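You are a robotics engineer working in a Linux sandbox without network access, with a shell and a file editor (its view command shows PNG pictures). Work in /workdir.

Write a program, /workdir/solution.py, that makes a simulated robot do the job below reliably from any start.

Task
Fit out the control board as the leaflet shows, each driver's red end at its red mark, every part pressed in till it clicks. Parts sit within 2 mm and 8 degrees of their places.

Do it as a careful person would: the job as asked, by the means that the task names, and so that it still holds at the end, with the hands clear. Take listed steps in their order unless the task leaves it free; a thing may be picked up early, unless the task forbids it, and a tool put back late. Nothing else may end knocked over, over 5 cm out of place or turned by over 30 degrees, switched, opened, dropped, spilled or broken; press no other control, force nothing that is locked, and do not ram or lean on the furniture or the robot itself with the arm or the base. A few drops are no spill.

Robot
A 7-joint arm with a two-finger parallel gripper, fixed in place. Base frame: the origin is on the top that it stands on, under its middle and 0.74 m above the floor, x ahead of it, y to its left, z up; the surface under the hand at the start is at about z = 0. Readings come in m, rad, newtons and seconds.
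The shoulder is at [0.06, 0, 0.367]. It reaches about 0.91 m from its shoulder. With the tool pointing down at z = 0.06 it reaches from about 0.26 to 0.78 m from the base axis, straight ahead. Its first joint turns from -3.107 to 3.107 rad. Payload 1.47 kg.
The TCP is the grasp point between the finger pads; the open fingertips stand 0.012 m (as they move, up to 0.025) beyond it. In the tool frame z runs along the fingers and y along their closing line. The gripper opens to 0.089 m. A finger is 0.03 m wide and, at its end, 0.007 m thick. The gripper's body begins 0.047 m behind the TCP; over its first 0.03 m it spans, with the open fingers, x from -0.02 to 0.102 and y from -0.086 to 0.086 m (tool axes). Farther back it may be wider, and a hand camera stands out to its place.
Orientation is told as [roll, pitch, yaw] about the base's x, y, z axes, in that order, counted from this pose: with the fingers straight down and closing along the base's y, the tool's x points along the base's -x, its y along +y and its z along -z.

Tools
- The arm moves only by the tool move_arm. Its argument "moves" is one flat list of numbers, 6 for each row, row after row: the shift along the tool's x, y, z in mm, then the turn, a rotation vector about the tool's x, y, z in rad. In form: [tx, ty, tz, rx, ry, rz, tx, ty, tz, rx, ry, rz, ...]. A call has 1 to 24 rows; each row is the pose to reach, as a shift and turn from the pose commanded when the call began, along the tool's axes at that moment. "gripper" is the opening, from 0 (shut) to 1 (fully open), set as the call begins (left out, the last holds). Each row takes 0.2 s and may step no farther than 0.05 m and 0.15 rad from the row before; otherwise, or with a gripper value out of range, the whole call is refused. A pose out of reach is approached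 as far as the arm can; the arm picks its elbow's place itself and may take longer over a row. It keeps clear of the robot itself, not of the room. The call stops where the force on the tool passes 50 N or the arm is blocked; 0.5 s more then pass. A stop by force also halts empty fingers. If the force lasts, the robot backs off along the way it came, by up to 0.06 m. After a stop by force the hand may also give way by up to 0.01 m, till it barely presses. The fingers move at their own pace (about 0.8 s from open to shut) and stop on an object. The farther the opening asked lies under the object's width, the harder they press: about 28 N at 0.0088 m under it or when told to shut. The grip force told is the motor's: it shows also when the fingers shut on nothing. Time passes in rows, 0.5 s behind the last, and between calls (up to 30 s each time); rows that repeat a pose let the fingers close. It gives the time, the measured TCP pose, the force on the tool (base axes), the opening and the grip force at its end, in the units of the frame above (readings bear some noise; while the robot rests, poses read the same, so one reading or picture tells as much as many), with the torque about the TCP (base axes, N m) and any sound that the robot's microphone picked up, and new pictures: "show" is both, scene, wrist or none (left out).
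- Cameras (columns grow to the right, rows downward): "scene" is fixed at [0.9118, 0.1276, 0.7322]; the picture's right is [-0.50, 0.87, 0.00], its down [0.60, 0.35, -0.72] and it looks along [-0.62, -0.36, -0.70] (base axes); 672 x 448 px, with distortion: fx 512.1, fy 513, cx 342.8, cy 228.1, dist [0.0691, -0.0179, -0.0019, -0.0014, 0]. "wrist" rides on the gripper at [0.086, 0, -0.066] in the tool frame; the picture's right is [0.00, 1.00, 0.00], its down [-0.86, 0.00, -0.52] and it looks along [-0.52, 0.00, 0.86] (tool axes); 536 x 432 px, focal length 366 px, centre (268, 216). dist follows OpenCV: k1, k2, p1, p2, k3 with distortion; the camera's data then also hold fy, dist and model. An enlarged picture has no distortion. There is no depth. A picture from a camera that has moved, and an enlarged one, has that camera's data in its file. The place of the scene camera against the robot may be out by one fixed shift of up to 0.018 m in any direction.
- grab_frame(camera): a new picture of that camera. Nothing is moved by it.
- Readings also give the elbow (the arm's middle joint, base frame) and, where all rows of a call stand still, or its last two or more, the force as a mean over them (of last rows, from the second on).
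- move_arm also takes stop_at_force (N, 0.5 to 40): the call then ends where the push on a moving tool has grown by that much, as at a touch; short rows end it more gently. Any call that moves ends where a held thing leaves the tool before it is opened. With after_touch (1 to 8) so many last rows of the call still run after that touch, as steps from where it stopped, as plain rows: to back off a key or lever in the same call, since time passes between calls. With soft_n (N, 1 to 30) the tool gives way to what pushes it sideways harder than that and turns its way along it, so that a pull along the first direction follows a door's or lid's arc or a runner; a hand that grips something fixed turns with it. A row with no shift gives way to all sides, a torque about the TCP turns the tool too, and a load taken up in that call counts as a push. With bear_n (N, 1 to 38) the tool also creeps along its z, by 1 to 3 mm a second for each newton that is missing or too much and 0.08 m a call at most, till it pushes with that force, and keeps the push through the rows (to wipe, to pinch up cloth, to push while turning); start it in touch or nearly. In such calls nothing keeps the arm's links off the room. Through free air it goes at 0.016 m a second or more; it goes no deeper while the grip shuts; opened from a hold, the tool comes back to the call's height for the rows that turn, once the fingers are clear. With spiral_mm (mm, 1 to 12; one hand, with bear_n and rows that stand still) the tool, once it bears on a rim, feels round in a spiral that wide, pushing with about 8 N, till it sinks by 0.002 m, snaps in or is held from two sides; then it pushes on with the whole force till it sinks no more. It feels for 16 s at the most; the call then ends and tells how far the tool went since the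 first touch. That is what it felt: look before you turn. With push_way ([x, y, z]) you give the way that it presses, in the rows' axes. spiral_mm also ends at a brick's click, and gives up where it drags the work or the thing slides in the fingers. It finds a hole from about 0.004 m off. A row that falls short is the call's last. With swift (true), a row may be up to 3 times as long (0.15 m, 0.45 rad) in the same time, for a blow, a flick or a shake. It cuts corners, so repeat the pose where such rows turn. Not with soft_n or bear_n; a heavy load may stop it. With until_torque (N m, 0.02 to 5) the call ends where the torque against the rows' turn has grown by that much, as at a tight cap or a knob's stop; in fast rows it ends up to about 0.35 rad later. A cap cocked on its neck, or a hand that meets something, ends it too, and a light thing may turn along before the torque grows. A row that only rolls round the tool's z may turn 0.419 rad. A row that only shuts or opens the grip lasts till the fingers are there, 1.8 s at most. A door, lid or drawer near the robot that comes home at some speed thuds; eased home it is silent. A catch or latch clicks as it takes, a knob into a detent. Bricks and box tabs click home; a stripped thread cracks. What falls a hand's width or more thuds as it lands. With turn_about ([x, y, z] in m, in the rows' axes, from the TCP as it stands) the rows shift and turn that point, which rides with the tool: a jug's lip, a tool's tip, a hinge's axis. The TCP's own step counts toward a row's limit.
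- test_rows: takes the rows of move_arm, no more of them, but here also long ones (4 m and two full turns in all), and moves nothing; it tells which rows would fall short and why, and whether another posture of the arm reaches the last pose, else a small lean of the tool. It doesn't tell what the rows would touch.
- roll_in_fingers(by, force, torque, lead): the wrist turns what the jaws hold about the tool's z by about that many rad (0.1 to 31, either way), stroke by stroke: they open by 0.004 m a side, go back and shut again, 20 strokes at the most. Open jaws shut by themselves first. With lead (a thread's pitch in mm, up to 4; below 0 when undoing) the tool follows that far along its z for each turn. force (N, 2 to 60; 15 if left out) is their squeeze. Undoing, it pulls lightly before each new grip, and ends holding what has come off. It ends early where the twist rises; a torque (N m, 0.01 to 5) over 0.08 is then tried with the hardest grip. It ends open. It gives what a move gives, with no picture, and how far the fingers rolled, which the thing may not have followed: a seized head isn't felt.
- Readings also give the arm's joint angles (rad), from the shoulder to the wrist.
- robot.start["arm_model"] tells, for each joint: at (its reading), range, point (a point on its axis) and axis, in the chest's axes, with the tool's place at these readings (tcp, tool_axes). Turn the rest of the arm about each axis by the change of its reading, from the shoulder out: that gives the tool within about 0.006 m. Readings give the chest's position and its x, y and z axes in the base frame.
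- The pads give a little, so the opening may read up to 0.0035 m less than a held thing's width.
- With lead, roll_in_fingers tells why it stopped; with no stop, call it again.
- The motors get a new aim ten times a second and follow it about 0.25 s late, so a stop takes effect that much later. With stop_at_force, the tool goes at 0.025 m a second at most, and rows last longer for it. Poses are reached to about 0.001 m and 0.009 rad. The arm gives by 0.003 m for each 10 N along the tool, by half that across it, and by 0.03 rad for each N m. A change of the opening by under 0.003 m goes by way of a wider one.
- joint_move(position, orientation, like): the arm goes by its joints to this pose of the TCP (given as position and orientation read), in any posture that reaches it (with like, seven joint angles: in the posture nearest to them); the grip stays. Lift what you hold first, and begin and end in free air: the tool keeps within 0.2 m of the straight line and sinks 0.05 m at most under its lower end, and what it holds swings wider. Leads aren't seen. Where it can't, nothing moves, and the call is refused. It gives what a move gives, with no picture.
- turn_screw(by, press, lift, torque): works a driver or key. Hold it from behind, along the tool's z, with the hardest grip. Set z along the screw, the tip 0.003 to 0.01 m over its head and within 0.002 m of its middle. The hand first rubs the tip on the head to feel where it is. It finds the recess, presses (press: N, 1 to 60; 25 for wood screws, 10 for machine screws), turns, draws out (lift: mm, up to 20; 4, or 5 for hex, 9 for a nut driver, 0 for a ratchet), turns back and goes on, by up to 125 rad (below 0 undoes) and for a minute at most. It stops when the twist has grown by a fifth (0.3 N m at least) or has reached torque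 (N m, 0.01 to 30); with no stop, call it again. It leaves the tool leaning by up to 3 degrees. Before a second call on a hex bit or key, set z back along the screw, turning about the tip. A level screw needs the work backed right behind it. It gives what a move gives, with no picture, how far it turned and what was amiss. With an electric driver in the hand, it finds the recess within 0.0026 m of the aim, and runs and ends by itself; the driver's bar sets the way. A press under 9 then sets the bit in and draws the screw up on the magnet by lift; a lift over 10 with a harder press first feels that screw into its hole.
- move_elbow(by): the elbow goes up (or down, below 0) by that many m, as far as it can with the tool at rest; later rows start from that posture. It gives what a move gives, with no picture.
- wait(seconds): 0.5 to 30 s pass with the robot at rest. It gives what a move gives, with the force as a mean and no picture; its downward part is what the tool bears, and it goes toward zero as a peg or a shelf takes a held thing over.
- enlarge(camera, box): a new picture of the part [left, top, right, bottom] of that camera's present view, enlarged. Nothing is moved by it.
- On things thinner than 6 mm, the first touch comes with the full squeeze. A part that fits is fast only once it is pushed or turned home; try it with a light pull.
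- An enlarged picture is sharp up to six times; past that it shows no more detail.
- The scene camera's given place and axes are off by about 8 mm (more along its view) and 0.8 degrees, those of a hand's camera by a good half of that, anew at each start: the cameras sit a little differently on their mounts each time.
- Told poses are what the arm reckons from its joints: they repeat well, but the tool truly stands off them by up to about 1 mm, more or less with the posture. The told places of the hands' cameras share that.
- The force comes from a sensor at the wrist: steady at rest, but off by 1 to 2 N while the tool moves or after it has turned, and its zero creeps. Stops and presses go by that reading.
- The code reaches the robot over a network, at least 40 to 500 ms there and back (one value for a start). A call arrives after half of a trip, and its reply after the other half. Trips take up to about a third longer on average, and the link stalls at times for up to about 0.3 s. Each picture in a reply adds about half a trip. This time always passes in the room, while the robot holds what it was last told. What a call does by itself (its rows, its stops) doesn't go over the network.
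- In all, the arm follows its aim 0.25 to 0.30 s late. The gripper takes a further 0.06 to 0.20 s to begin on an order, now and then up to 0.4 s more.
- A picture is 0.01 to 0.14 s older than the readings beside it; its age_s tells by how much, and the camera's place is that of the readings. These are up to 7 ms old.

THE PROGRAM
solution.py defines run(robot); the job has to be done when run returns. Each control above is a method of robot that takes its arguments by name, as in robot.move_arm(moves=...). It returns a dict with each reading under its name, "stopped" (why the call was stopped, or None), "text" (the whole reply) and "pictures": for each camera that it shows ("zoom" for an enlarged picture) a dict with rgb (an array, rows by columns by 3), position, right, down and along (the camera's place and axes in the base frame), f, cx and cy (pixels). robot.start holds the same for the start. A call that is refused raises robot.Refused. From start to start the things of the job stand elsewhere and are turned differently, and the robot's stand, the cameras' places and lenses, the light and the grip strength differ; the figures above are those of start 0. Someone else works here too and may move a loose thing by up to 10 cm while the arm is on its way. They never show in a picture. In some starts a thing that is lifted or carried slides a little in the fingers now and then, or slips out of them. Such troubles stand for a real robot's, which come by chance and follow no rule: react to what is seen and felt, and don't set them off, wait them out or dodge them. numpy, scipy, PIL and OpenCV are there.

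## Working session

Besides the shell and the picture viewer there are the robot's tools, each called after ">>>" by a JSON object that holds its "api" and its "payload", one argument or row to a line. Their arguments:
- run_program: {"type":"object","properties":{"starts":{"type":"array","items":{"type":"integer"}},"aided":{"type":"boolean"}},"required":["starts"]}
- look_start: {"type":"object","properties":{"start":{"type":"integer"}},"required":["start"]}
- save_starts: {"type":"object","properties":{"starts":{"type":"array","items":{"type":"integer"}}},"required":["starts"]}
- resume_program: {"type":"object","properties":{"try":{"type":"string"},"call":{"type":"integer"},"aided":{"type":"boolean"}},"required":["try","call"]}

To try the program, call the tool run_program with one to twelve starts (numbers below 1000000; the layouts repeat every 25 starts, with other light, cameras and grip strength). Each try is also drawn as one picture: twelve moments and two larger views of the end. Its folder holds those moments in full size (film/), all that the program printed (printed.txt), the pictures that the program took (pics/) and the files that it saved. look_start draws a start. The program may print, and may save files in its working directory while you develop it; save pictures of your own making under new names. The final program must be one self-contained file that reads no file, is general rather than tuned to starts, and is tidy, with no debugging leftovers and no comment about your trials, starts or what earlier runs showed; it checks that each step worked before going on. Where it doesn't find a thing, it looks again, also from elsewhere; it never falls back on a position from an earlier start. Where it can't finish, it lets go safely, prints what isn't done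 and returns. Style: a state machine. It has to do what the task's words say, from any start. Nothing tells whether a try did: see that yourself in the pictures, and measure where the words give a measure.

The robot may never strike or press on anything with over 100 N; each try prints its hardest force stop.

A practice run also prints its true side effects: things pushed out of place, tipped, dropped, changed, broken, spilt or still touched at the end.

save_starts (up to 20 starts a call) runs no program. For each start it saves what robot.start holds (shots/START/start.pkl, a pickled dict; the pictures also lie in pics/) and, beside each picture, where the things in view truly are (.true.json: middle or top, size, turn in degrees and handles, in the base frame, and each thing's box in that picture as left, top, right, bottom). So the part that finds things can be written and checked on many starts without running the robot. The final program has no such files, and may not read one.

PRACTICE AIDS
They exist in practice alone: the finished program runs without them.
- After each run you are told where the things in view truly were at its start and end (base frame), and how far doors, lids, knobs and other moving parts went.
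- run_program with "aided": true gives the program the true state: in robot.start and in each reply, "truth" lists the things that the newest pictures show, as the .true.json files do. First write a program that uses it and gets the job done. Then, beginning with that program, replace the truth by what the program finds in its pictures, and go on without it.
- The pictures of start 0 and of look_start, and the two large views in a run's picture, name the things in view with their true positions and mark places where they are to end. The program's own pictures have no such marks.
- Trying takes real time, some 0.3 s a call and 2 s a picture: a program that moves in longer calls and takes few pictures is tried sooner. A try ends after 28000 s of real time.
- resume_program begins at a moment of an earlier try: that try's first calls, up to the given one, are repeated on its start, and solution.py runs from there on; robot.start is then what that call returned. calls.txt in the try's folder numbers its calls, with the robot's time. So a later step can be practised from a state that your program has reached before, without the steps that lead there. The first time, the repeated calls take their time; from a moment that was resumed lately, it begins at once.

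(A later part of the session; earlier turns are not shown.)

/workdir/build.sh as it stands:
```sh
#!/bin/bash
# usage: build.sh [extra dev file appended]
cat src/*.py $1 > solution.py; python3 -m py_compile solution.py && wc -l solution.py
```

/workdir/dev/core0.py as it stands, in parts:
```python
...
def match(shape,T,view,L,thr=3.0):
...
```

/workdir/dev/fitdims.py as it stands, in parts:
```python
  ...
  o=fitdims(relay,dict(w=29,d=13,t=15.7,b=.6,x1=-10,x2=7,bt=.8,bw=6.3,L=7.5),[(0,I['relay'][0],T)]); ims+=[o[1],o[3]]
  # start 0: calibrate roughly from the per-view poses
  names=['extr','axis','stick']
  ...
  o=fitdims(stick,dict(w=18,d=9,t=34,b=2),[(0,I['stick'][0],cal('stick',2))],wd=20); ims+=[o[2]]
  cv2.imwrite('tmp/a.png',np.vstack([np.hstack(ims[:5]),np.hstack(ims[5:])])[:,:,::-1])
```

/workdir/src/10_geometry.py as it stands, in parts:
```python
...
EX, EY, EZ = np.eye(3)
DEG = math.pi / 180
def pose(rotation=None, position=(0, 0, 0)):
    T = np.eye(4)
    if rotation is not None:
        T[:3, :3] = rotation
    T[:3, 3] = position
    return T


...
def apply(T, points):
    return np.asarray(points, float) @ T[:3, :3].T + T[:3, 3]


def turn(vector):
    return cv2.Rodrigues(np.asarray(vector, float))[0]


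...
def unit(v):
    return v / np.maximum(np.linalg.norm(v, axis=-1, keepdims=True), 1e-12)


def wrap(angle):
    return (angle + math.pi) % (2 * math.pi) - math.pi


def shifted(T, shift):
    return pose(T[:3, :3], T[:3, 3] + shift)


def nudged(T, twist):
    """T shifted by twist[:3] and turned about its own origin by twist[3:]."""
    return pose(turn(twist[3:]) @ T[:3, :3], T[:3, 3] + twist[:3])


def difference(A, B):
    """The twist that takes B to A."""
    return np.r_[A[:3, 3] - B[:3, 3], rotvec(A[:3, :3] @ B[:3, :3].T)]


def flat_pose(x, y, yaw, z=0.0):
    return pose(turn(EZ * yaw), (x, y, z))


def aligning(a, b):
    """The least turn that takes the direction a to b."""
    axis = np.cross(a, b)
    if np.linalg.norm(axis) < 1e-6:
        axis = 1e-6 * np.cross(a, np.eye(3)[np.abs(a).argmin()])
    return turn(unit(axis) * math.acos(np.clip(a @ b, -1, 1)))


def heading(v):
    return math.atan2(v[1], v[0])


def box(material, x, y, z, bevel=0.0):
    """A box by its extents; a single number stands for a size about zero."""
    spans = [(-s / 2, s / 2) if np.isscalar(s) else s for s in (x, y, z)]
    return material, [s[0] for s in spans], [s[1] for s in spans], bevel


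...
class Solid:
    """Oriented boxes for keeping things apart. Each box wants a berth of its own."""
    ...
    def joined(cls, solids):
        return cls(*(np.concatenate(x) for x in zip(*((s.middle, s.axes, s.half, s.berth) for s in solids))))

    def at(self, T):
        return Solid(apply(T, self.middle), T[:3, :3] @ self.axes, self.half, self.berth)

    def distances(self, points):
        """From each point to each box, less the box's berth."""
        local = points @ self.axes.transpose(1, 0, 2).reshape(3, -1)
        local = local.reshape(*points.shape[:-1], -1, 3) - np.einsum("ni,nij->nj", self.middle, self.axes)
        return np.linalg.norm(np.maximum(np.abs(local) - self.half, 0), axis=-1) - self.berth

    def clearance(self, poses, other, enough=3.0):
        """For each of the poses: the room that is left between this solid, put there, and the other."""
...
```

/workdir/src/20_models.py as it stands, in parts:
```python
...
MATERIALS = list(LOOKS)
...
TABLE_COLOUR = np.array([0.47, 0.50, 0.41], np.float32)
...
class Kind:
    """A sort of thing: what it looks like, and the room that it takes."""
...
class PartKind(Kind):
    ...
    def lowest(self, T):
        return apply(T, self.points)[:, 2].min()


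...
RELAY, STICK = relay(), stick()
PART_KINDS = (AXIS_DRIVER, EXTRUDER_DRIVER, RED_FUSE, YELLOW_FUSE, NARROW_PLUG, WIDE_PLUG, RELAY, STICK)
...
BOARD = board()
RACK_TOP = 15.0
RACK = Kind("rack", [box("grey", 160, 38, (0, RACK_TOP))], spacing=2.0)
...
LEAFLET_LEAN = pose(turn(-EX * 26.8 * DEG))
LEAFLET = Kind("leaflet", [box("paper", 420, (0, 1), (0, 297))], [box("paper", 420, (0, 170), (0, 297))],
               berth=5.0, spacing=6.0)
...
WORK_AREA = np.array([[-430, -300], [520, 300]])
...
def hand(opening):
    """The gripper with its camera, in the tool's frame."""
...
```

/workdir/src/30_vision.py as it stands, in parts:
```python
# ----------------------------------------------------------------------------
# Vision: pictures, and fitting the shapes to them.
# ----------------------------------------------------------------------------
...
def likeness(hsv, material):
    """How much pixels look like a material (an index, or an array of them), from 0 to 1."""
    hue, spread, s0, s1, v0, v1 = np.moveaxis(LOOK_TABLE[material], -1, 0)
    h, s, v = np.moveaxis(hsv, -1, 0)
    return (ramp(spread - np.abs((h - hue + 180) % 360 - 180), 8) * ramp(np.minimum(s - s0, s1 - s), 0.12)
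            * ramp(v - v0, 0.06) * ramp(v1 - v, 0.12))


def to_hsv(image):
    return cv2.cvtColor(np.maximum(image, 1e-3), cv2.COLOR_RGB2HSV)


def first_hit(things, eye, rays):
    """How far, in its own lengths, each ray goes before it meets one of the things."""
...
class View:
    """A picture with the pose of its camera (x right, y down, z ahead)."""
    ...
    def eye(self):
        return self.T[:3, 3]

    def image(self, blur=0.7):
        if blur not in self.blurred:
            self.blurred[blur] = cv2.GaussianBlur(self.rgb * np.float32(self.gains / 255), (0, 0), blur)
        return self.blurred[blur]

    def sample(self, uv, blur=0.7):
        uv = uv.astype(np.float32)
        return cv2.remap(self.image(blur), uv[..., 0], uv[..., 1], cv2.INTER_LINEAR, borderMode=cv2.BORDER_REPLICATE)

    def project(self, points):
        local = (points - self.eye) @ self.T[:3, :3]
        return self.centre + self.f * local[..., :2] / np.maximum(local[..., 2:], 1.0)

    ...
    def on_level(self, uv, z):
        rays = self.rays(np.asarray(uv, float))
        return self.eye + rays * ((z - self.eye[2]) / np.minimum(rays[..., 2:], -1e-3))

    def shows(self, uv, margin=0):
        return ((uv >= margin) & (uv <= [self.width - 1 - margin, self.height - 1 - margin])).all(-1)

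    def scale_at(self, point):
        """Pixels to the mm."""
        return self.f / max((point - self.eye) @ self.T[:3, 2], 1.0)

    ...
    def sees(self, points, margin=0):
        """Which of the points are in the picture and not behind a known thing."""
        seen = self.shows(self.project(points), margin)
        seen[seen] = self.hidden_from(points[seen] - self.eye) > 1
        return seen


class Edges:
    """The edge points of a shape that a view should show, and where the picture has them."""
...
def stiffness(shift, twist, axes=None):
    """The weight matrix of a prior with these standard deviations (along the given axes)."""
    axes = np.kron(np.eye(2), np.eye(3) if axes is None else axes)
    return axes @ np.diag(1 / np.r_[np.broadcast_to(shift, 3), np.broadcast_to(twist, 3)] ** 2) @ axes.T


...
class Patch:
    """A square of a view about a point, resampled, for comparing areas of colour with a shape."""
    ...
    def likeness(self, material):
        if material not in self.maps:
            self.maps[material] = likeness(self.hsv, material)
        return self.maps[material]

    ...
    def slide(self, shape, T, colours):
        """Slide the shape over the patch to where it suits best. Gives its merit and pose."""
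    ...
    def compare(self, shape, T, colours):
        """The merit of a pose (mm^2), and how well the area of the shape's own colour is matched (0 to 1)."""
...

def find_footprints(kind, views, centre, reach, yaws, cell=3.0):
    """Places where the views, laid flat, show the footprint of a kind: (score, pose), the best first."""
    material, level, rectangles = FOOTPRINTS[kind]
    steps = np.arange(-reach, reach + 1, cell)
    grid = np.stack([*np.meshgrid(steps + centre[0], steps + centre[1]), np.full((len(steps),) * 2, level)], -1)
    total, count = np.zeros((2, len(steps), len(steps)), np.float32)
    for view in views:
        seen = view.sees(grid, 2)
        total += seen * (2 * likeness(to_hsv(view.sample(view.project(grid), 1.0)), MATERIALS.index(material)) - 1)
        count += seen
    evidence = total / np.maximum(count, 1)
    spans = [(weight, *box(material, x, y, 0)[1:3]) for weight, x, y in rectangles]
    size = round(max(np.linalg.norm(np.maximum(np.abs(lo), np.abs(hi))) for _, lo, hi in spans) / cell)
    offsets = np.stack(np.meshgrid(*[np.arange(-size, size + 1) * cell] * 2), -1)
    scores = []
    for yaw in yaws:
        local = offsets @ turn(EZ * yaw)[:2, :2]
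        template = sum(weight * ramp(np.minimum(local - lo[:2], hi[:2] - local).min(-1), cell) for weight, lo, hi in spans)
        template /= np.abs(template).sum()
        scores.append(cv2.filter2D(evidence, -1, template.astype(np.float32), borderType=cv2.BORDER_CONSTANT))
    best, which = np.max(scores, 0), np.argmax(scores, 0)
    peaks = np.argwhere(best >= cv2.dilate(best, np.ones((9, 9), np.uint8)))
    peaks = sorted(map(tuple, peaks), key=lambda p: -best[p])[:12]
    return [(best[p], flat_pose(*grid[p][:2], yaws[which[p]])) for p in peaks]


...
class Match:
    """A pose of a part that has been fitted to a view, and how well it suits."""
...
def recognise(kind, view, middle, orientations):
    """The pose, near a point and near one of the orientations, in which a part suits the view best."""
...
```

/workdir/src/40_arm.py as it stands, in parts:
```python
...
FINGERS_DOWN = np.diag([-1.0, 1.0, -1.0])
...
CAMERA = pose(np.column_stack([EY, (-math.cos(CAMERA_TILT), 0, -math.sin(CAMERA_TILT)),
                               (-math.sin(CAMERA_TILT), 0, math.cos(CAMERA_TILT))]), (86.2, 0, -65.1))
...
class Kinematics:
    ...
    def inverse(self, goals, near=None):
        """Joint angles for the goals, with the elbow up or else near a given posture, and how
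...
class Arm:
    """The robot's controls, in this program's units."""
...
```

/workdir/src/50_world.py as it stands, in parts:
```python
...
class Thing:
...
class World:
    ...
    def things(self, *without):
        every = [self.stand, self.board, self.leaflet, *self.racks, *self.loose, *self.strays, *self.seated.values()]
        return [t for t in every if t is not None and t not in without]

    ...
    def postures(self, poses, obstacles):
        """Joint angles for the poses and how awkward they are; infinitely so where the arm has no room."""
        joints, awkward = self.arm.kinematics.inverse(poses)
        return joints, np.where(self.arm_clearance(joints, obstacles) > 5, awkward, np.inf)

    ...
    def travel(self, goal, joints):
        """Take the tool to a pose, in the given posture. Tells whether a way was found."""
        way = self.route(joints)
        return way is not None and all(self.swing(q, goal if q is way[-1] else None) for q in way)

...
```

```bash
cd /workdir; cat > src/60_sight.py <<'E'

# ----------------------------------------------------------------------------
# Looking: finding the board, the leaflet, the racks and the parts.
# ----------------------------------------------------------------------------

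FAMILIES = [[MATERIALS.index(m) for m in family]
            for family in (("blue",), ("gold", "yellow", "orange"), ("red",), ("green",), ("purple",))]
LOOKALIKES = {MATERIALS.index("teal"): MATERIALS.index("blue")}
SURE, LIKELY = 0.72, 0.55   # qualities of a match
CLOSE_VIEWS = [(170, 0, 0.0), (170, -15, 0.3), (170, 20, 0.5), (230, 0, 0.6), (230, -20, 0.8), (230, 31, 1.0),
               (230, 50, 1.2), (320, -20, 1.6), (320, 0, 1.6), (320, 45, 1.8)]   # distance, pitch in degrees, cost


def viewpoint(target, distance, pitch, azimuth):
    """The pose of the tool in which its camera looks straight at a point."""
    R = turn(EZ * azimuth) @ turn(EY * pitch * DEG) @ FINGERS_DOWN
    return pose(R, target - R @ apply(CAMERA, (0, 0, distance)))


def over(thing, point, margin=0.0):
    """Whether a point lies above or in a thing that stands level."""
    local, shape = apply(inverse(thing.T), point)[..., :2], thing.kind.shape
    return ((local > shape.low[:2] - margin) & (local < shape.high[:2] + margin)).all(-1)


def paint(mask, view, thing, boxes):
    for corners in apply(thing.T, thing.kind.shape.corners[boxes]):
        if ((corners - view.eye) @ view.T[:3, 2]).min() > 20:
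            cv2.fillConvexPoly(mask, cv2.convexHull(view.project(corners).round().astype(np.int32)), 1)


class Sight:
    def __init__(self, world):
        self.world, self.arm = world, world.arm
        self.lens = View(self.arm.robot.start["pictures"]["wrist"])
        self.correction, self.gains = np.eye(4), None   # of the camera's place and of its colours

    # Pictures

    def view_of(self, picture, *without):
        gains = TABLE_COLOUR * 255 / np.median(picture["rgb"], axis=(0, 1)) if self.gains is None else self.gains
        view = View(picture, self.correction, gains)
        view.hiding = self.world.things(*without) + [Thing(hand(round(self.arm.opening - 0.5)), view.tool)]
        return view

    def snap(self):
        """A whole picture. Only the hand, the stand and the leaflet count as hiding things."""
        world = self.world
        small = [t for t in world.things() if t not in (world.stand, world.leaflet)]
        return self.view_of(self.arm.robot.grab_frame(camera="wrist")["pictures"]["wrist"], *small)

    def zoom(self, point, size, *without):
        """An enlarged picture of what lies round a point, size mm across."""
        lens = self.lens
        lens.T = self.arm.tool @ CAMERA @ self.correction
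        whole = np.array([lens.width, lens.height])
        extent = whole * np.clip(size * lens.scale_at(point) / lens.height, 1 / 6, 1)
        corner = np.clip(lens.project(point) - extent / 2, 0, whole - extent)
        reply = self.arm.robot.enlarge(camera="wrist", box=[round(x) for x in (*corner, *(corner + extent))])
        return self.view_of(reply["pictures"]["zoom"], *without)

    # Where to look from

    def rate_viewpoints(self, poses):
        """Postures for the poses, and what it costs to go there."""
        obstacles = self.world.obstacles()
        joints, cost = self.world.postures(poses, obstacles)
        cost += 0.08 * np.abs(joints - self.arm.joints).sum(1)
        return joints, np.where(self.world.hand().clearance(poses, obstacles, 15.0) > 12, cost, np.inf)

    def look_at(self, point, views=CLOSE_VIEWS, azimuth=None, shun=(), without=()):
        """Point the camera at a point, from the wanted side or at least not from a shunned one."""
        options = list(itertools.product(views, np.arange(16) * math.pi / 8))
        poses = np.array([viewpoint(point, distance, pitch, a) for (distance, pitch, _), a in options])
        joints, cost = self.rate_viewpoints(poses)
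        targets, hiders = point + 9 * np.array([EX, -EX, EY, -EY, -0.5 * EZ]), self.world.things(*without)
        for k in np.flatnonzero(np.isfinite(cost)):
            eye, ((_, _, extra), a) = apply(poses[k], CAMERA[:3, 3]), options[k]
            cost[k] += extra + 4 * np.mean(first_hit(hiders, eye, targets - eye) < 0.97)
            cost[k] += 0 if azimuth is None else 2 * abs(wrap(a - azimuth))
            cost[k] += sum(3 * max(1 - np.linalg.norm(unit(eye - point) - unit(other - point)) / 0.7, 0) for other in shun)
        return any(np.isfinite(cost[k]) and self.world.travel(poses[k], joints[k]) for k in np.argsort(cost)[:8])

    # The fixed things

    def find_board(self):
        start = self.arm.robot.start["pictures"]["scene"]
        scene = View(start, gains=TABLE_COLOUR.mean() * 255 / np.median(start["rgb"]))
        scene.hiding = [self.world.stand]
        yaws, axis = np.arange(0, 180, 5) * DEG, self.arm.kinematics.points[0] * [1, 1, 0]
        guesses = [T[:3, 3] for _, T in find_footprints(BOARD, [scene], axis, 700, yaws, 4.0)[:2]]
        ahead = heading(self.arm.tool[:3, 3] - axis)
        guesses += [axis + turn(EZ * (ahead + a)) @ (380 * EX) for a in (0, 0.7, -0.7)]
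        for guess in guesses:
            if not self.look_at(guess, [(450, 31, 0), (450, 15, 0.3)]):
                continue
            view = self.snap()
            score, T = find_footprints(BOARD, [view], guess, 360, yaws)[0]
            if score > 0.3:
                self.balance(view, T)
                view = self.zoom(T[:3, 3], 190)
                patch, prior = Patch(view, T[:3, 3], 125, 1.0), stiffness(4, (0.02, 0.02, 0.06))
                fits = [fit_edges(BOARD.shape, T @ pose(turn(EZ * a)), [view], prior, (5, 3, 2, 1)) for a in (0, math.pi)]
                T, _, support = max(fits, key=lambda fit: patch.compare(BOARD.shape, fit[0], BOARD.colours)[0])
                if support > 0.4:
                    self.world.board = Thing(BOARD, flat_pose(*view.on_level(view.project(T[:3, 3]), 0)[:2], heading(T[:3, 0])))
                    return True
        return False

    def balance(self, view, board):
        """Set the colours by the bare table round the board."""
        points = np.array([(x, y, 0) for x in range(-200, 201, 8) for y in range(-160, 161, 8)
                           if abs(x) > 115 or abs(y) > 70], float)
        points = apply(board, points)
        colours = view.sample(view.project(points[view.sees(points)])[None], 1.5)[0] / view.gains
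        brightness = colours.sum(1)
        tint = np.median(colours / brightness[:, None], axis=0)
        self.gains = TABLE_COLOUR / (tint * np.percentile(brightness, 70))

    def find_leaflet(self):
        world, views = self.world, []
        board = world.board.T
        yaws = heading(board[:3, 0]) + np.arange(-40, 41, 2) * DEG
        for x in (0, -140, 140, -280, 280):
            if not self.look_at(apply(board, (x, 150, 0)), [(520, 20, 0), (520, 0, 0.2), (460, 31, 0.4)],
                                azimuth=heading(-board[:3, 1])):
                continue
            views.append(self.snap())
            score, T = find_footprints(LEAFLET, views, apply(board, (0, 180, 0)), 480, yaws, 4.0)[0]
            prior = stiffness((10, 10, 0.5), (0.003, 0.003, 0.05))
            T, weight, _ = fit_edges(LEAFLET.shape, T @ LEAFLET_LEAN, views, prior, (14, 8, 5, 3))
            if score > 0.45 and np.linalg.inv(weight)[:2, :2].trace() < 9:
                world.leaflet, world.unknown = Thing(LEAFLET, T), LOW
                return True
        return False

    def calibrate(self):
        """Look at the board from all round, and work out where it is and how the camera sits."""
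        board, sightings = self.world.board, []
        for k, (distance, pitch) in enumerate([(250, 20), (220, 0), (220, -15), (220, 0), (220, 38), (220, -10)]):
            azimuth = heading(-board.T[:3, 1]) + (0, 1.5, 0, -1.5, 3.14, 2.4)[k]
            if not self.look_at(board.middle, [(distance, pitch, 0), (distance + 60, 15, 1)], azimuth, without=[board]):
                continue
            view = self.zoom(board.middle, 170, board)
            T, weight, support = fit_edges(BOARD.shape, board.T, [view], stiffness(5, 0.03), (6, 4, 2.5, 1.5, 0.8, 0.5), limit=900)
            if support > 0.45:
                spread = np.linalg.inv(weight) + np.linalg.inv(stiffness(0.3, 0.001))
                sightings.append((view.told, inverse(view.T) @ T, np.linalg.cholesky(np.linalg.inv(spread)).T))

        def misfit(x):
            correction, T = nudged(np.eye(4), x[:6]), nudged(board.T, x[6:])
            return np.concatenate([root @ difference(told @ correction @ seen, T) for told, seen, root in sightings]
                                  + [x[:3] / 4, x[3:6] / 0.012, [T[2, 3] / 0.5], T[2, :2] / 0.002])

        if len(sightings) < 3:
            return False
        x = least_squares(misfit, np.zeros(12), x_scale=[1, 1, 1, 0.01, 0.01, 0.01] * 2, loss="soft_l1", f_scale=3).x
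        self.correction, board.T = nudged(np.eye(4), x[:6]), nudged(board.T, x[6:])
        return True

    # The loose things

    def survey(self, distance, finished, first=None):
        """Look over the work area, always where most is still unseen, till all is seen or it is finished."""
        world = self.world
        (x0, y0), (x1, y1) = WORK_AREA
        cells, targets = (apply(world.board.T, [(x, y, 8) for x in np.arange(x0 + rim, x1 - rim + 1, step)
                                                for y in np.arange(y0 + rim, y1 - rim + 1, step)])
                          for rim, step in ((0, 25), (75, 100)))
        cells = cells[Solid.joined([t.kind.solid.at(t.T) for t in (world.stand, world.leaflet)]).distances(cells).min(1) > 0]
        poses = np.array([viewpoint(target, distance, pitch, a) for target in targets for pitch in (-10, 20, 45)
                          for a in (np.arange(6) + distance / 100) * math.pi / 3])
        joints, cost = self.rate_viewpoints(poses)
        poses, joints, cost = (x[np.isfinite(cost)] for x in (poses, joints, cost))
        covers = np.array([self.coverage(T, cells) for T in poses])
        worth = np.ones(len(cells)) if first is None else 1 + 30 / (1 + (np.linalg.norm(cells - first, axis=1) / 100) ** 4)
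        while not finished():
            gain = covers @ worth
            best = np.argmax(gain / (2 + cost + 0.1 * np.abs(joints - self.arm.joints).sum(1)))
            if gain[best] < 3:
                return
            if world.travel(poses[best], joints[best]):
                self.scan()
                worth[covers[best]] = 0
            covers[best] = False

    def coverage(self, tool, cells):
        """The cells that a picture from this pose shows well."""
        lens, world = self.lens, self.world
        lens.T, lens.hiding = tool @ CAMERA, [world.stand, world.leaflet, Thing(hand(round(self.arm.opening)), tool)]
        offsets = cells - lens.eye
        ranges = np.linalg.norm(offsets, axis=1)
        return lens.sees(cells, 25) & (ranges < 520) & (-offsets[:, 2] > 0.55 * ranges)

    def scan(self, focus=None):
        """Bring what is known of the things in view up to date. Those near the focus are looked at anew.
        Gives the parts that were recognised."""
        world, view = self.world, self.snap()
        self.update_racks(view)
        hsv = to_hsv(view.image(0.8))
        colours = [np.max([likeness(hsv, m) for m in family], axis=0) > 0.5 for family in FAMILIES]
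        for part in list(world.loose):
            if view.sees(part.middle + 14 * np.array([EX, -EX, EY, -EY]), 3).all():
                near = focus is not None and np.linalg.norm(part.middle - focus) < (70 if part.range > 260 else 12)
                if near or not self.still_there(view, colours, part):
                    world.loose.remove(part)
        world.strays = [s for s in world.strays if not view.sees(s.middle[None], 25)[0]]
        found, tried = [], np.zeros(hsv.shape[:2], bool)
        while blob := self.next_blob(view, hsv, colours, tried):
            pixels, whole = blob
            tried[pixels[:, 1], pixels[:, 0]] = True
            (x, y), size, angle = cv2.minAreaRect(view.on_level(pixels, 12)[:, :2].astype(np.float32))
            local = apply(inverse(world.board.T), (x, y, 0))[:2]
            ours = max(size) < 70 and (local > WORK_AREA[0] - 40).all() and (local < WORK_AREA[1] + 40).all()
            shares = {m: likeness(hsv[pixels[:, 1], pixels[:, 0]], m).mean() for family in FAMILIES for m in family}
            kinds = [k for k in PART_KINDS if shares[k.colours[0]] > 0.25 or (len(k.colours) > 1 and shares[k.colours[1]] > 0.5)]
            part = self.identify(view, pixels.mean(0), kinds) if ours and whole else None
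            if part:
                world.loose = [p for p in world.loose if np.linalg.norm(p.middle - part.middle) > 9] + [part]
                found.append(part)
            elif whole or not ours:
                stray = Kind("stray", [box("none", *np.add(size, 2), (0, min(max(size) + 5, 32)))], spacing=100.0)
                stray.kinds = kinds if ours else []
                world.strays.append(Thing(stray, flat_pose(x, y, angle * DEG)))
        world.strays = [s for s in world.strays if all(np.linalg.norm(s.middle - p.middle) > 16 for p in world.loose)]
        return [p for p in found if p in world.loose]

    def still_there(self, view, colours, part):
        own, mask = part.kind.colours[0], np.zeros((view.height, view.width), np.uint8)
        paint(mask, view, part, part.kind.shape.material == own)
        pixels = np.argwhere(mask)[:, ::-1]
        if not len(pixels):
            return True
        others = first_hit(self.world.things(part), view.eye, view.on_level(pixels, part.middle[2]) - view.eye) > 0.97
        shown = np.any(colours, axis=0)[mask > 0]
        return others.mean() < 0.4 or shown[others].mean() > 0.35

    def next_blob(self, view, hsv, colours, tried):
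        """The largest patch of a part's colour that no known thing accounts for: its pixels, and
        whether the picture shows all of it."""
        world, best, most = self.world, None, 22.0
        known, board = np.zeros((2, view.height, view.width), np.uint8)
        for part in world.loose + list(world.seated.values()):
            paint(known, view, part, np.s_[:])
        paint(board, view, world.board, [0])
        for family, mask in zip(FAMILIES, colours):
            explained = known.copy()
            paint(explained, view, world.board, np.isin([LOOKALIKES.get(m, m) for m in BOARD.shape.material], family))
            explained = cv2.dilate(explained, np.ones((9, 9), np.uint8)) > 0
            explained |= (board > 0) & (likeness(hsv, MATERIALS.index("pcb")) > 0.3)
            mask = cv2.morphologyEx((mask & ~explained & ~tried).astype(np.uint8), cv2.MORPH_CLOSE, np.ones((3, 3), np.uint8))
            count, labels, stats, centres = cv2.connectedComponentsWithStats(mask)
            points = view.on_level(centres, 12)
            for k in np.flatnonzero(stats[1:, 4] > 14) + 1:
                area = stats[k, 4] / view.scale_at(points[k]) ** 2
                if area > most and np.linalg.norm(points[k] - view.eye) < 700 and view.sees(points[k][None])[0]:
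                    pixels = np.argwhere((labels == k) & ~tried)[:, ::-1]
                    if len(pixels) > 14:
                        best, most = (pixels, view.shows(pixels, 3).all()), area
        return best

    def identify(self, wide, pixel, kinds):
        """The part that shows at a pixel of a whole picture, if it is of one of the kinds."""
        world = self.world
        raised = any(over(t, wide.on_level(pixel, 20), 3) for t in world.racks + [world.board])
        middles = {k: wide.on_level(pixel, 30 if k is STICK else 20 if raised else 9) for k in kinds}
        if not kinds:
            return None
        view = self.zoom(wide.on_level(pixel, 15), 56, *world.strays)
        matches = [recognise(k, view, middles[k], [turn(EZ * yaw) @ T[:3, :3] for T, _ in k.rests
                                                   for yaw in np.arange(24) * 15 * DEG]) for k in kinds]
        best = max(matches, key=lambda m: m.merit)
        if best.quality < SURE:
            anyhow = Rotation.random(900, random_state=0).as_matrix()
            best = max(best, recognise(best.kind, view, middles[best.kind], anyhow), key=lambda m: m.merit)
        best = self.settle(best, view)
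        if best.quality < LIKELY:
            return None
        part = Thing(best.kind, best.T)
        part.match, part.eye, part.range = best, view.eye, np.linalg.norm(part.middle - view.eye)
        return part

    def settle(self, match, view):
        """Set a match down on what bears it, if it lies as a part at rest does."""
        kind, middle = match.kind, apply(match.T, match.kind.shape.middle)
        rest = max((T for T, _ in kind.rests), key=lambda T: T[2, :3] @ match.T[2, :3])
        R = match.T[:3, :3] @ aligning(rest[2, :3], match.T[2, :3])
        T = pose(R, middle - R @ kind.shape.middle)
        levels = [0.0]
        if any(over(rack, middle, 4) for rack in self.world.racks):
            levels += [RACK_TOP] + [RACK_TOP - kind.foot] * bool(rest[2, 2] > 0.99)
        drop, ray = min((kind.lowest(T) - level for level in levels), key=abs), middle - view.eye
        match.resting = False
        if rest[2, :3] @ match.T[2, :3] < math.cos(9 * DEG) or abs(drop) > 2.5 + 0.025 * np.linalg.norm(ray):
            return match
        prior = stiffness((1.5, 1.5, 0.25), (0.004, 0.004, 0.1))
        level = Match(kind, shifted(T, -drop * ray / ray[2]), view, prior, (0.8, 0.5, 0.35))
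        level.resting = True
        return level if level.quality > match.quality - 0.05 and level.support > match.support - 0.12 else match

    def update_racks(self, view):
        world, grey = self.world, MATERIALS.index("grey")
        top = np.array([(x, y, RACK_TOP) for x in range(-72, 73, 8) for y in (-13, 13)], float)
        for rack in list(world.racks):
            points = apply(rack.T, top)
            points = points[view.sees(points, 3)]
            if len(points) > 12 and likeness(to_hsv(view.sample(view.project(points)[None], 1.5)), grey).mean() < 0.3:
                world.racks.remove(rack)
        centre = view.on_level(view.centre, RACK_TOP)
        reach = 3 * round(np.linalg.norm(centre - view.eye) * 0.36)
        for score, T in find_footprints(RACK, [view], centre, reach, np.arange(0, 180, 4) * DEG):
            same = [rack for rack in world.racks if over(rack, apply(T, top), 2).mean() > 0.2]
            if score < 0.36 or any(rack.score > score + 0.1 or rack.eye is view.T for rack in same):
                continue
            T, _, support = fit_edges(RACK.shape, T, [view], stiffness((5, 5, 0.3), (0.002, 0.002, 0.05)), (7, 4, 2.5, 1.5))
            if support > 0.3:
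                rack = Thing(RACK, T)
                rack.score, rack.eye = score, view.T
                world.racks = [r for r in world.racks if r not in same] + [rack]
E
cat > dev/hooks.py <<'E'

# ---- development hooks (not part of the final program) ----
import time, pickle, os
np.set_printoptions(precision=2, suppress=True, linewidth=170)
_LOG = open("log.txt", "w"); _T0 = time.time(); _N = [0]
def log(*a): print("%5.0f" % (time.time() - _T0), *a, file=_LOG, flush=True)
def pstr(T): return "(%.1f %.1f %.1f) yaw %.1f tilt %.1f" % (*T[:3, 3], heading(T[:3, 0]) / DEG, math.acos(np.clip(abs(T[2, 2]), 0, 1)) / DEG if T[2,2]<0 and False else math.acos(np.clip(T[2, 2], -1, 1)) / DEG)
def overlay(view, items, name, text=""):
    im = np.ascontiguousarray((255 * np.clip(view.rgb * (view.gains / 255), 0, 1) ** .75).astype("u1"))
    for shape, T in items:
        e = Edges(shape, T, view, 3000)
        for p in view.project(apply(T, e.points)): cv2.circle(im, tuple(int(round(v * 16)) for v in p), 10, (255, 0, 255), -1, cv2.LINE_AA, 4)
    _N[0] += 1; os.makedirs("dbg", exist_ok=True)
    cv2.putText(im, f"{_N[0]} {name} {text}", (3, 14), 0, 0.5, (255, 255, 0), 1)
    cv2.imwrite(f"dbg/{_N[0]:03d}_{name}.jpg", im[:, :, ::-1]); return _N[0]
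def dump(n, view, **more):
    hid = [(t.kind.name, t.T, t.kind.shape.boxes if t.kind.name in ("hand", "stray") else None) for t in view.hiding]
    pickle.dump(dict(rgb=cv2.imencode(".png", view.rgb)[1], T=view.T, told=view.told, f=view.f, centre=view.centre, gains=view.gains, hiding=hid, **more), open(f"dbg/{n:03d}.pkl", "wb"))
def hook(cls, name):
    def deco(fn):
        old = getattr(cls, name)
        setattr(cls, name, lambda self, *a, **k: fn(old, self, *a, **k))
    return deco
_LAST = {}
@hook(Sight, "view_of")
def _(old, self, *a, **k):
    _LAST["view"] = v = old(self, *a, **k); return v
@hook(Sight, "snap")
def _(old, self):
    _LAST["wide"] = v = old(self); return v
@hook(Sight, "settle")
def _(old, self, m, view):
    r = old(self, m, view); _LAST["match"] = (m, r); return r
@hook(Sight, "identify")
def _(old, self, wide, pixel, kinds):
    t = time.time(); part = old(self, wide, pixel, kinds)
    if kinds:
        m0, m = _LAST["match"]; v = _LAST["view"]
        n = overlay(v, [(m.kind.shape, m.T)], "id", "%s q%.2f s%.2f %s" % (m.kind.name, m.quality, m.support, "rest" if m.resting else "FREE"))
        dump(n, v, kinds=[k.name for k in kinds], middle=wide.on_level(pixel, 10), kind=m.kind.name, pose=m.T)
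        log(f"  #{n} id", m.kind.name if part else "STRAY " + m.kind.name, "mid", apply(m.T, m.kind.shape.middle).round(1), "yaw %.0f tilt %.0f" % (heading(m.T[:3, 0]) / DEG, math.acos(np.clip(m.T[2, 2], -1, 1)) / DEG),
            "q %.2f s %.2f (free %.2f %.2f low %.1f)" % (m.quality, m.support, m0.quality, m0.support, m0.kind.lowest(m0.T)), "rest" if m.resting else "FREE", "d %.0f" % np.linalg.norm(m.T[:3, 3] - v.eye), "%.1fs" % (time.time() - t))
    return part
@hook(Sight, "scan")
def _(old, self, *a, **k):
    r = old(self, *a, **k); w = self.world; v = _LAST["wide"]
    n = overlay(v, [(t.kind.shape, t.T) for t in w.things()], "scan"); dump(n, v, things=[(t.kind.name, t.T) for t in w.things()])
    log(f"#{n} scan: loose", len(w.loose), "racks", len(w.racks), "strays", len(w.strays)); return r
@hook(Sight, "find_board")
def _(old, self):
    r = old(self); w = self.world
    if r: overlay(_LAST["view"], [(BOARD.shape, w.board.T)], "board")
    log("board", r and pstr(w.board.T), "gains", self.gains); return r
@hook(Sight, "find_leaflet")
def _(old, self):
    r = old(self); w = self.world
    n = overlay(_LAST["view"], [(LEAFLET.shape, w.leaflet.T)] if r else [], "leaflet"); dump(n, _LAST["view"], board=w.board.T)
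    log("leaflet", r and (pstr(w.leaflet.T), apply(w.leaflet.T @ inverse(LEAFLET_LEAN), (0, 96.5, 0)))); return r
@hook(Sight, "calibrate")
def _(old, self):
    r = old(self); log("calib", r, pstr(self.world.board.T), difference(self.correction, np.eye(4)) * [1, 1, 1, 1000, 1000, 1000]); return r
_fit = fit_edges
def fit_edges(shape, T, views, *a, **k):
    r = _fit(shape, T, views, *a, **k)
    if shape is BOARD.shape: log("   boardfit", r[0][:3, 3], "yaw %.2f" % (heading(r[0][:3, 0]) / DEG), "tilt", 1000 * r[0][2, :2], "s %.2f" % r[2])
    if shape is LEAFLET.shape: log("   leaffit", r[0][:3, 3], "s %.2f" % r[2], np.linalg.inv(r[1])[:2, :2].trace())
    return r
_ff = find_footprints
def find_footprints(kind, *a, **k):
    r = _ff(kind, *a, **k); log("   footprints", kind.name, [round(float(s), 2) for s, _ in r[:6]]); return r
@hook(Arm, "swing")
def _(old, self, goal, joints):
    r = old(self, goal, joints)
    if not r or np.abs(self.joints - joints).max() > 0.25 or np.linalg.norm(self.force) > 4: log("   swing", r, joints, "got", self.joints, "F", self.force)
    return r
E
cat > dev/exp2.py <<'E'

def run(robot):
    arm = Arm(robot); world = World(arm); sight = Sight(world)
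    arm.slide(shifted(arm.aim, EZ * max(340 - arm.aim[2, 3], 1)))
    assert sight.find_board()
    assert sight.find_leaflet()
    assert sight.calibrate()
    sight.survey(380, lambda: False)
    out = dict(board=world.board.T, leaflet=world.leaflet.T, things=[(t.kind.name, t.T, t.middle) for t in world.things()])
    pickle.dump(out, open("world.pkl", "wb"))
    log("base in board frame", apply(inverse(world.board.T), (60, 0, 0)))
    print(len(world.loose), len(world.racks), len(world.strays), "%.0fs" % (time.time() - _T0))
E
./build.sh "dev/hooks.py dev/exp2.py"
```

```text
1394 solution.py
```

>>> {"api": "run_program", "payload": {
  "starts": [0]
}}

```text
start 0: the program ran to its end; ended at 94 s after 57 calls; force stops 0; side effects: none; picture: runs/009_start0/film.png
truly, at the start (base frame, m): axis driver middle [0.606, -0.075, 0.02], turned -150.0 degrees; extruder driver middle [0.475, -0.245, 0.012], turned -141.0 degrees; axis driver middle [0.434, -0.238, 0.007], turned -180.0 degrees; extruder driver middle [0.643, -0.296, 0.012], turned 54.0 degrees; axis driver middle [0.421, -0.397, 0.012], turned -165.0 degrees; firmware stick middle [0.482, -0.343, 0.027], turned 178.0 degrees; narrow terminal plug middle [0.149, -0.411, 0.01], turned -42.0 degrees; wide terminal plug middle [-0.013, -0.175, 0.01], turned -4.0 degrees; narrow terminal plug middle [-0.044, -0.357, 0.01], turned 16.0 degrees; blade fuse middle [0.195, -0.423, 0.002], turned 57.0 degrees; bed relay middle [0.151, -0.068, 0.012], turned -105.0 degrees; blade fuse middle [0.295, -0.416, 0.002], turned 15.0 degrees; module rack middle [0.085, -0.23, 0.008], turned 180.0 degrees; module rack middle [0.095, -0.34, 0.008], turned 180.0 degrees; control board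 leaflet middle [0.267, -0.561, 0.133], turned -179.0 degrees; module rack middle [0.534, -0.345, 0.008], turned 178.0 degrees
truly, at the end (base frame, m): axis driver middle [0.606, -0.075, 0.02], turned -150.0 degrees; extruder driver middle [0.475, -0.245, 0.012], turned -141.0 degrees; axis driver middle [0.434, -0.238, 0.007], turned -180.0 degrees; extruder driver middle [0.643, -0.296, 0.012], turned 54.0 degrees; axis driver middle [0.421, -0.397, 0.012], turned -165.0 degrees; firmware stick middle [0.482, -0.343, 0.027], turned 178.0 degrees; narrow terminal plug middle [0.149, -0.411, 0.01], turned -42.0 degrees; wide terminal plug middle [-0.013, -0.175, 0.01], turned -4.0 degrees; narrow terminal plug middle [-0.044, -0.357, 0.01], turned 16.0 degrees; blade fuse middle [0.195, -0.423, 0.002], turned 57.0 degrees; bed relay middle [0.151, -0.068, 0.012], turned -105.0 degrees; blade fuse middle [0.295, -0.416, 0.002], turned 15.0 degrees; module rack middle [0.095, -0.34, 0.008], turned 180.0 degrees; module rack middle [0.085, -0.23, 0.008], turned 180.0 degrees; control board leaflet middle [0.267, -0.561, 0.133], turned -179.0 degrees
17 2 6 104s
```

```bash
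cd /workdir; cat > dev/mo.py <<'E'
import sys,glob,cv2,numpy as np,os
# usage: [CROP=] [SC=] mo.py run cols (numbers | pattern)...  -> tmp/a.png
run=glob.glob('runs/'+sys.argv[1]+'*')[0]; cols=int(sys.argv[2]); fs=[]
for a in sys.argv[3:]:
    if a.isdigit(): fs+=sorted(glob.glob(f'{run}/dbg/{int(a):03d}_*.jpg'))
    elif '-' in a and a.replace('-','').isdigit():
        for k in range(int(a.split('-')[0]),int(a.split('-')[1])+1): fs+=sorted(glob.glob(f'{run}/dbg/{k:03d}_*.jpg'))
    else: fs+=sorted(glob.glob(f'{run}/dbg/*{a}*.jpg'))
C=int(os.environ.get('CROP',0)); SC=float(os.environ.get('SC',1)); ims=[]
for f in fs:
    a=cv2.imread(f)[:432,:536]; im=np.zeros((432,536,3),np.uint8); im[:a.shape[0],:a.shape[1]]=a
    if C: t=im[:20,:C].copy(); im=im[216-C//2:216+C//2,268-C//2:268+C//2].copy(); im[:20]=t
    if SC!=1: im=cv2.resize(im,None,fx=SC,fy=SC,interpolation=cv2.INTER_AREA)
    ims.append(im)
while len(ims)%cols: ims.append(np.zeros_like(ims[0]))
cv2.imwrite('tmp/a.png',np.vstack([np.hstack(ims[i:i+cols]) for i in range(0,len(ims),cols)]))
E
cut -c1-170 runs/009_start0/log.txt; SC=0.8 python3 dev/mo.py 009 4 board leaflet scan
```

```text
    1    footprints board [0.45, 0.28, 0.25, 0.18, 0.17, 0.17]
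    3    footprints board [0.62, 0.21, 0.21, 0.18, 0.17, 0.16]
    4    boardfit [ 332.41 -268.75    1.89] yaw -0.00 tilt [-0.04  1.51] s 0.45
    4    boardfit [ 332.73 -268.87    3.69] yaw 179.98 tilt [-6.54  7.79] s 0.86
    4 board (332.6 -268.8 0.0) yaw 180.0 tilt 0.0 gains [0.98 0.98 0.95]
    6    swing True [-0.97 -0.04  0.    1.92 -0.24  0.98  0.71] got [-0.63 -0.04 -0.34  1.91 -0.24  0.99  0.71] F [ 0.  -0.3 -0.4]
    7    footprints leaflet [0.75, 0.62, 0.6, 0.59, 0.59, 0.57]
    7    leaffit [ 240.24 -461.65    0.05] s 0.54 0.8939083949815796
    7 leaflet ('(240.2 -461.7 0.1) yaw -179.1 tilt 26.9', array([ 241.83, -558.14,   -0.05]))
    9    boardfit [ 330.19 -268.55    4.42] yaw 179.92 tilt [-4.32 -3.69] s 0.84
   12    boardfit [ 330.44 -269.07    4.48] yaw 179.80 tilt [ 6.54 -2.27] s 0.83
   14    boardfit [ 330.59 -269.5     0.7 ] yaw -179.96 tilt [1.06 4.16] s 0.53
   17    boardfit [ 328.56 -270.34    4.3 ] yaw 179.76 tilt [-0.97 11.33] s 0.83
   22    boardfit [ 329.48 -272.51    4.17] yaw -179.95 tilt [8.6  2.86] s 0.87
   24    boardfit [ 330.45 -268.51    4.08] yaw 179.70 tilt [11.94  3.36] s 0.78
   24 calib True (329.8 -269.7 -0.1) yaw 179.9 tilt 0.2 [-0.88 -0.98  4.11  3.62  6.07  1.71]
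   27    footprints rack [0.64, 0.54, 0.51, 0.12, 0.12, 0.12]
   29   #3 id stick mid [ 481.  -342.5   27. ] yaw 0 tilt 0 q 0.67 s 0.86 (free 0.66 0.81 low 4.5) rest d 378 2.3s
   32   #4 id extruder driver mid [ 642.  -296.    11.6] yaw 54 tilt 0 q 0.86 s 0.82 (free 0.86 0.83 low -0.1) rest d 381 2.3s
   34   #5 id extruder driver mid [ 474.8 -245.1   11.7] yaw -141 tilt 0 q 0.86 s 0.83 (free 0.86 0.83 low 0.5) rest d 379 2.3s
   36   #6 id axis driver mid [605.  -75.   20.5] yaw -150 tilt 0 q 0.73 s 0.92 (free 0.73 0.93 low 8.1) rest d 408 1.6s
   37   #7 id axis driver mid [ 419.8 -396.8   11.7] yaw -165 tilt 0 q 0.78 s 0.89 (free 0.79 0.90 low -0.4) rest d 418 1.3s
   41   #8 id axis driver mid [ 432.9 -237.2    7.3] yaw -179 tilt 99 q 0.56 s 0.84 (free 0.57 0.84 low -0.3) rest d 390 3.7s
   45   #9 id red fuse mid [ 275.2 -309.8   22.3] yaw -167 tilt 114 q 0.66 s 0.47 (free 0.66 0.47 low 9.6) FREE d 455 3.8s
   48   #10 id red fuse mid [ 303.8 -309.9   22.8] yaw -167 tilt 112 q 0.67 s 0.47 (free 0.67 0.47 low 10.4) FREE d 438 3.6s
   52   #11 id red fuse mid [ 358.3 -310.7   21.2] yaw -100 tilt 92 q 0.62 s 0.58 (free 0.62 0.58 low 11.1) FREE d 411 3.4s
   55   #12 id red fuse mid [ 387.9 -311.    19.4] yaw -104 tilt 92 q 0.64 s 0.56 (free 0.64 0.56 low 9.3) FREE d 399 3.2s
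   58   #13 id red fuse mid [ 335.2 -311.2   17.5] yaw 18 tilt 68 q 0.59 s 0.49 (free 0.59 0.49 low 7.4) FREE d 424 3.1s
   58 #14 scan: loose 11 racks 2 strays 0
   61    footprints rack [0.14, 0.12, 0.12, 0.12, 0.12, 0.12]
   62   #15 id wide plug mid [ -13.2 -175.4    9.8] yaw -4 tilt 0 q 0.90 s 0.90 (free 0.91 0.91 low 0.6) rest d 441 1.2s
   64   #16 id yellow fuse mid [ 194.1 -423.4    2.3] yaw -123 tilt 87 q 0.90 s 0.88 (free 0.87 0.83 low 3.6) rest d 418 1.7s
   65   #17 id narrow plug mid [ 148.4 -411.5    9.7] yaw -42 tilt 0 q 0.85 s 0.91 (free 0.85 0.92 low -0.3) rest d 396 1.6s
   67   #18 id narrow plug mid [ -44.3 -357.     9.7] yaw 16 tilt 0 q 0.86 s 0.86 (free 0.86 0.86 low -1.3) rest d 378 1.4s
   67 #19 scan: loose 15 racks 2 strays 0
   69    footprints rack [0.53, 0.4, 0.37, 0.15, 0.12, 0.12]
   72   #20 id STRAY axis driver mid [ 759.  -258.9    9.8] yaw 69 tilt 65 q 0.45 s 0.12 (free 0.45 0.12 low -5.1) FREE d 396 3.5s
   73 #21 scan: loose 15 racks 2 strays 1
   75    footprints rack [0.15, 0.14, 0.14, 0.12, 0.11, 0.11]
   77   #22 id relay mid [154.3 -68.1  13.7] yaw -105 tilt 1 q 0.87 s 0.81 (free 0.87 0.81 low 2.2) FREE d 485 1.4s
   80   #23 id STRAY extruder driver mid [ 388.6 -262.2   22.8] yaw 166 tilt 155 q 0.00 s 0.18 (free 0.00 0.18 low 9.2) FREE d 303 3.6s
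   81 #24 scan: loose 16 racks 2 strays 2
   83    footprints rack [0.65, 0.53, 0.5, 0.12, 0.12, 0.12]
   83 #25 scan: loose 16 racks 2 strays 1
   86    footprints rack [0.23, 0.22, 0.2, 0.15, 0.14, 0.13]
   86 #26 scan: loose 16 racks 2 strays 3
   89    footprints rack [0.15, 0.14, 0.14, 0.11, 0.11, 0.11]
   92   #27 id red fuse mid [ 292.8 -415.6    2.3] yaw 15 tilt 87 q 0.86 s 0.82 (free 0.83 0.77 low 1.8) rest d 455 2.2s
   92 #28 scan: loose 17 racks 2 strays 3
   94    footprints rack [0.56, 0.12, 0.12, 0.12, 0.12, 0.12]
   99   #29 id STRAY axis driver mid [ 771.3 -251.9    8.7] yaw 24 tilt 82 q 0.43 s 0.10 (free 0.43 0.10 low -3.9) FREE d 483 4.1s
   99 #30 scan: loose 17 racks 2 strays 7
  103    footprints rack [0.25, 0.17, 0.15, 0.14, 0.11, 0.11]
  104 #31 scan: loose 17 racks 2 strays 6
  104 base in board frame [ 270.2  -269.22    0.24]
```

View /workdir/tmp/a.png

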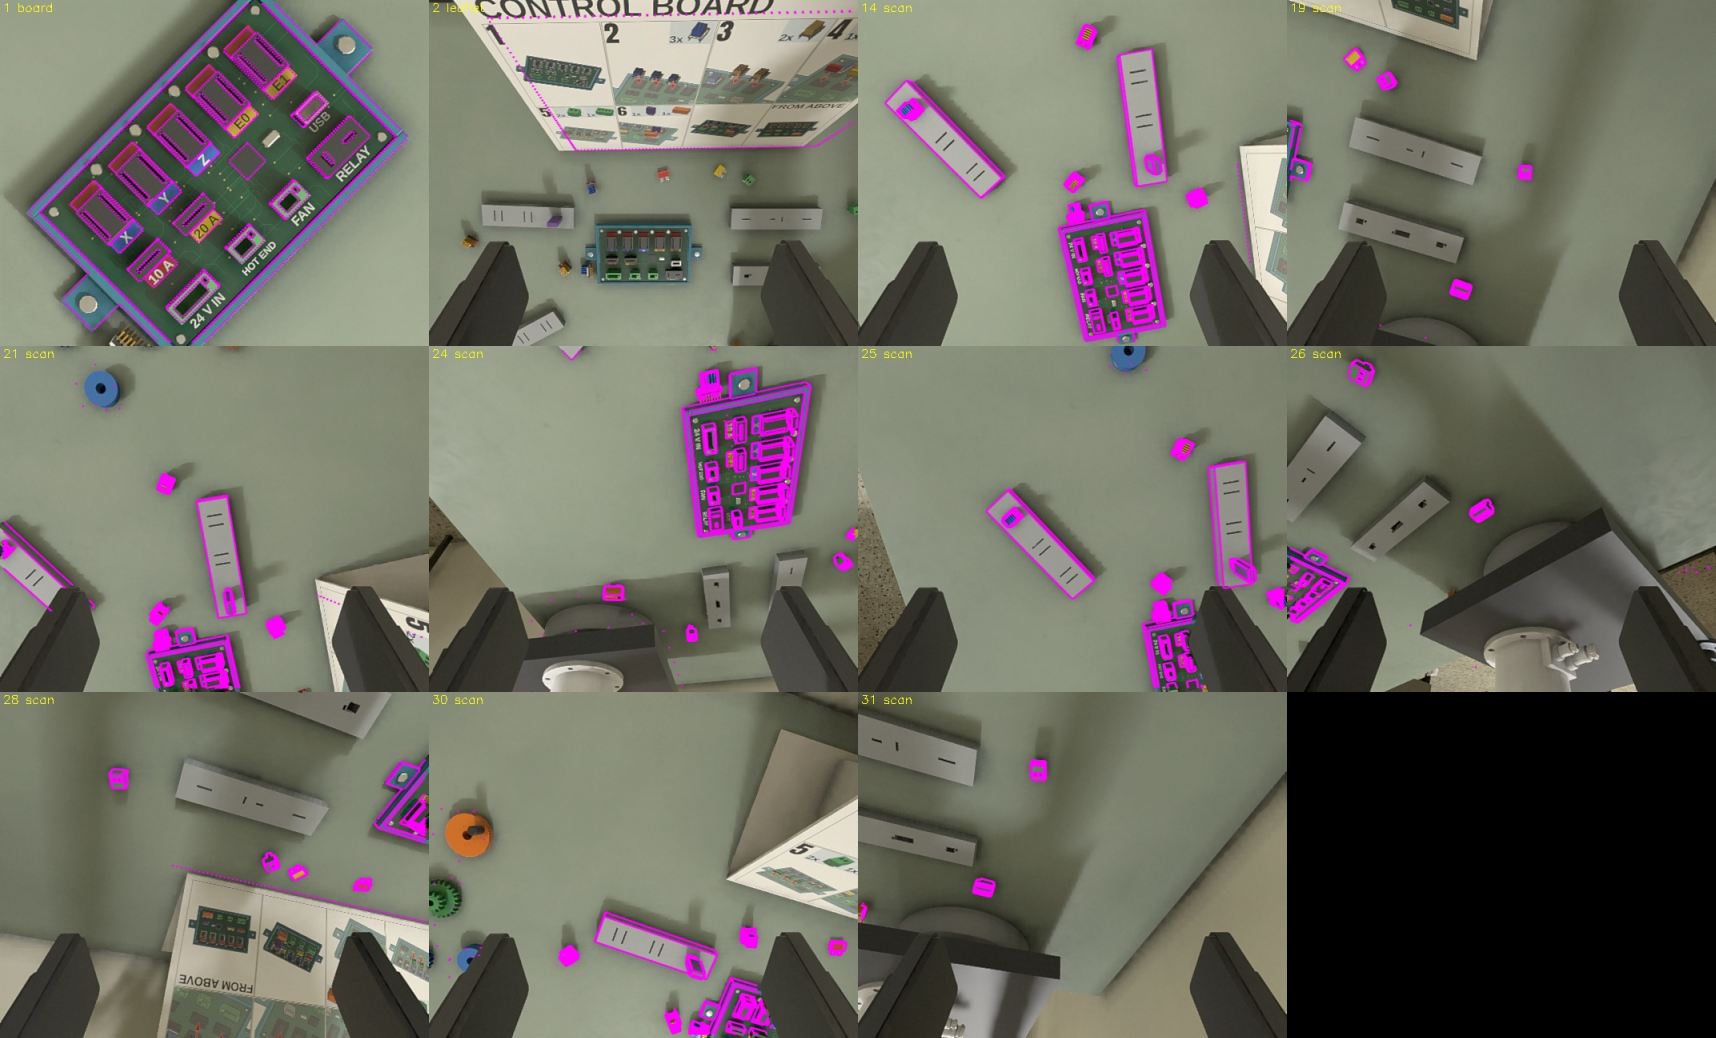

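```bash
cd /workdir; CROP=330 python3 dev/mo.py 009 5 3 4 6 8 9 11 15 16 22 23
```

```text
(no output)
```

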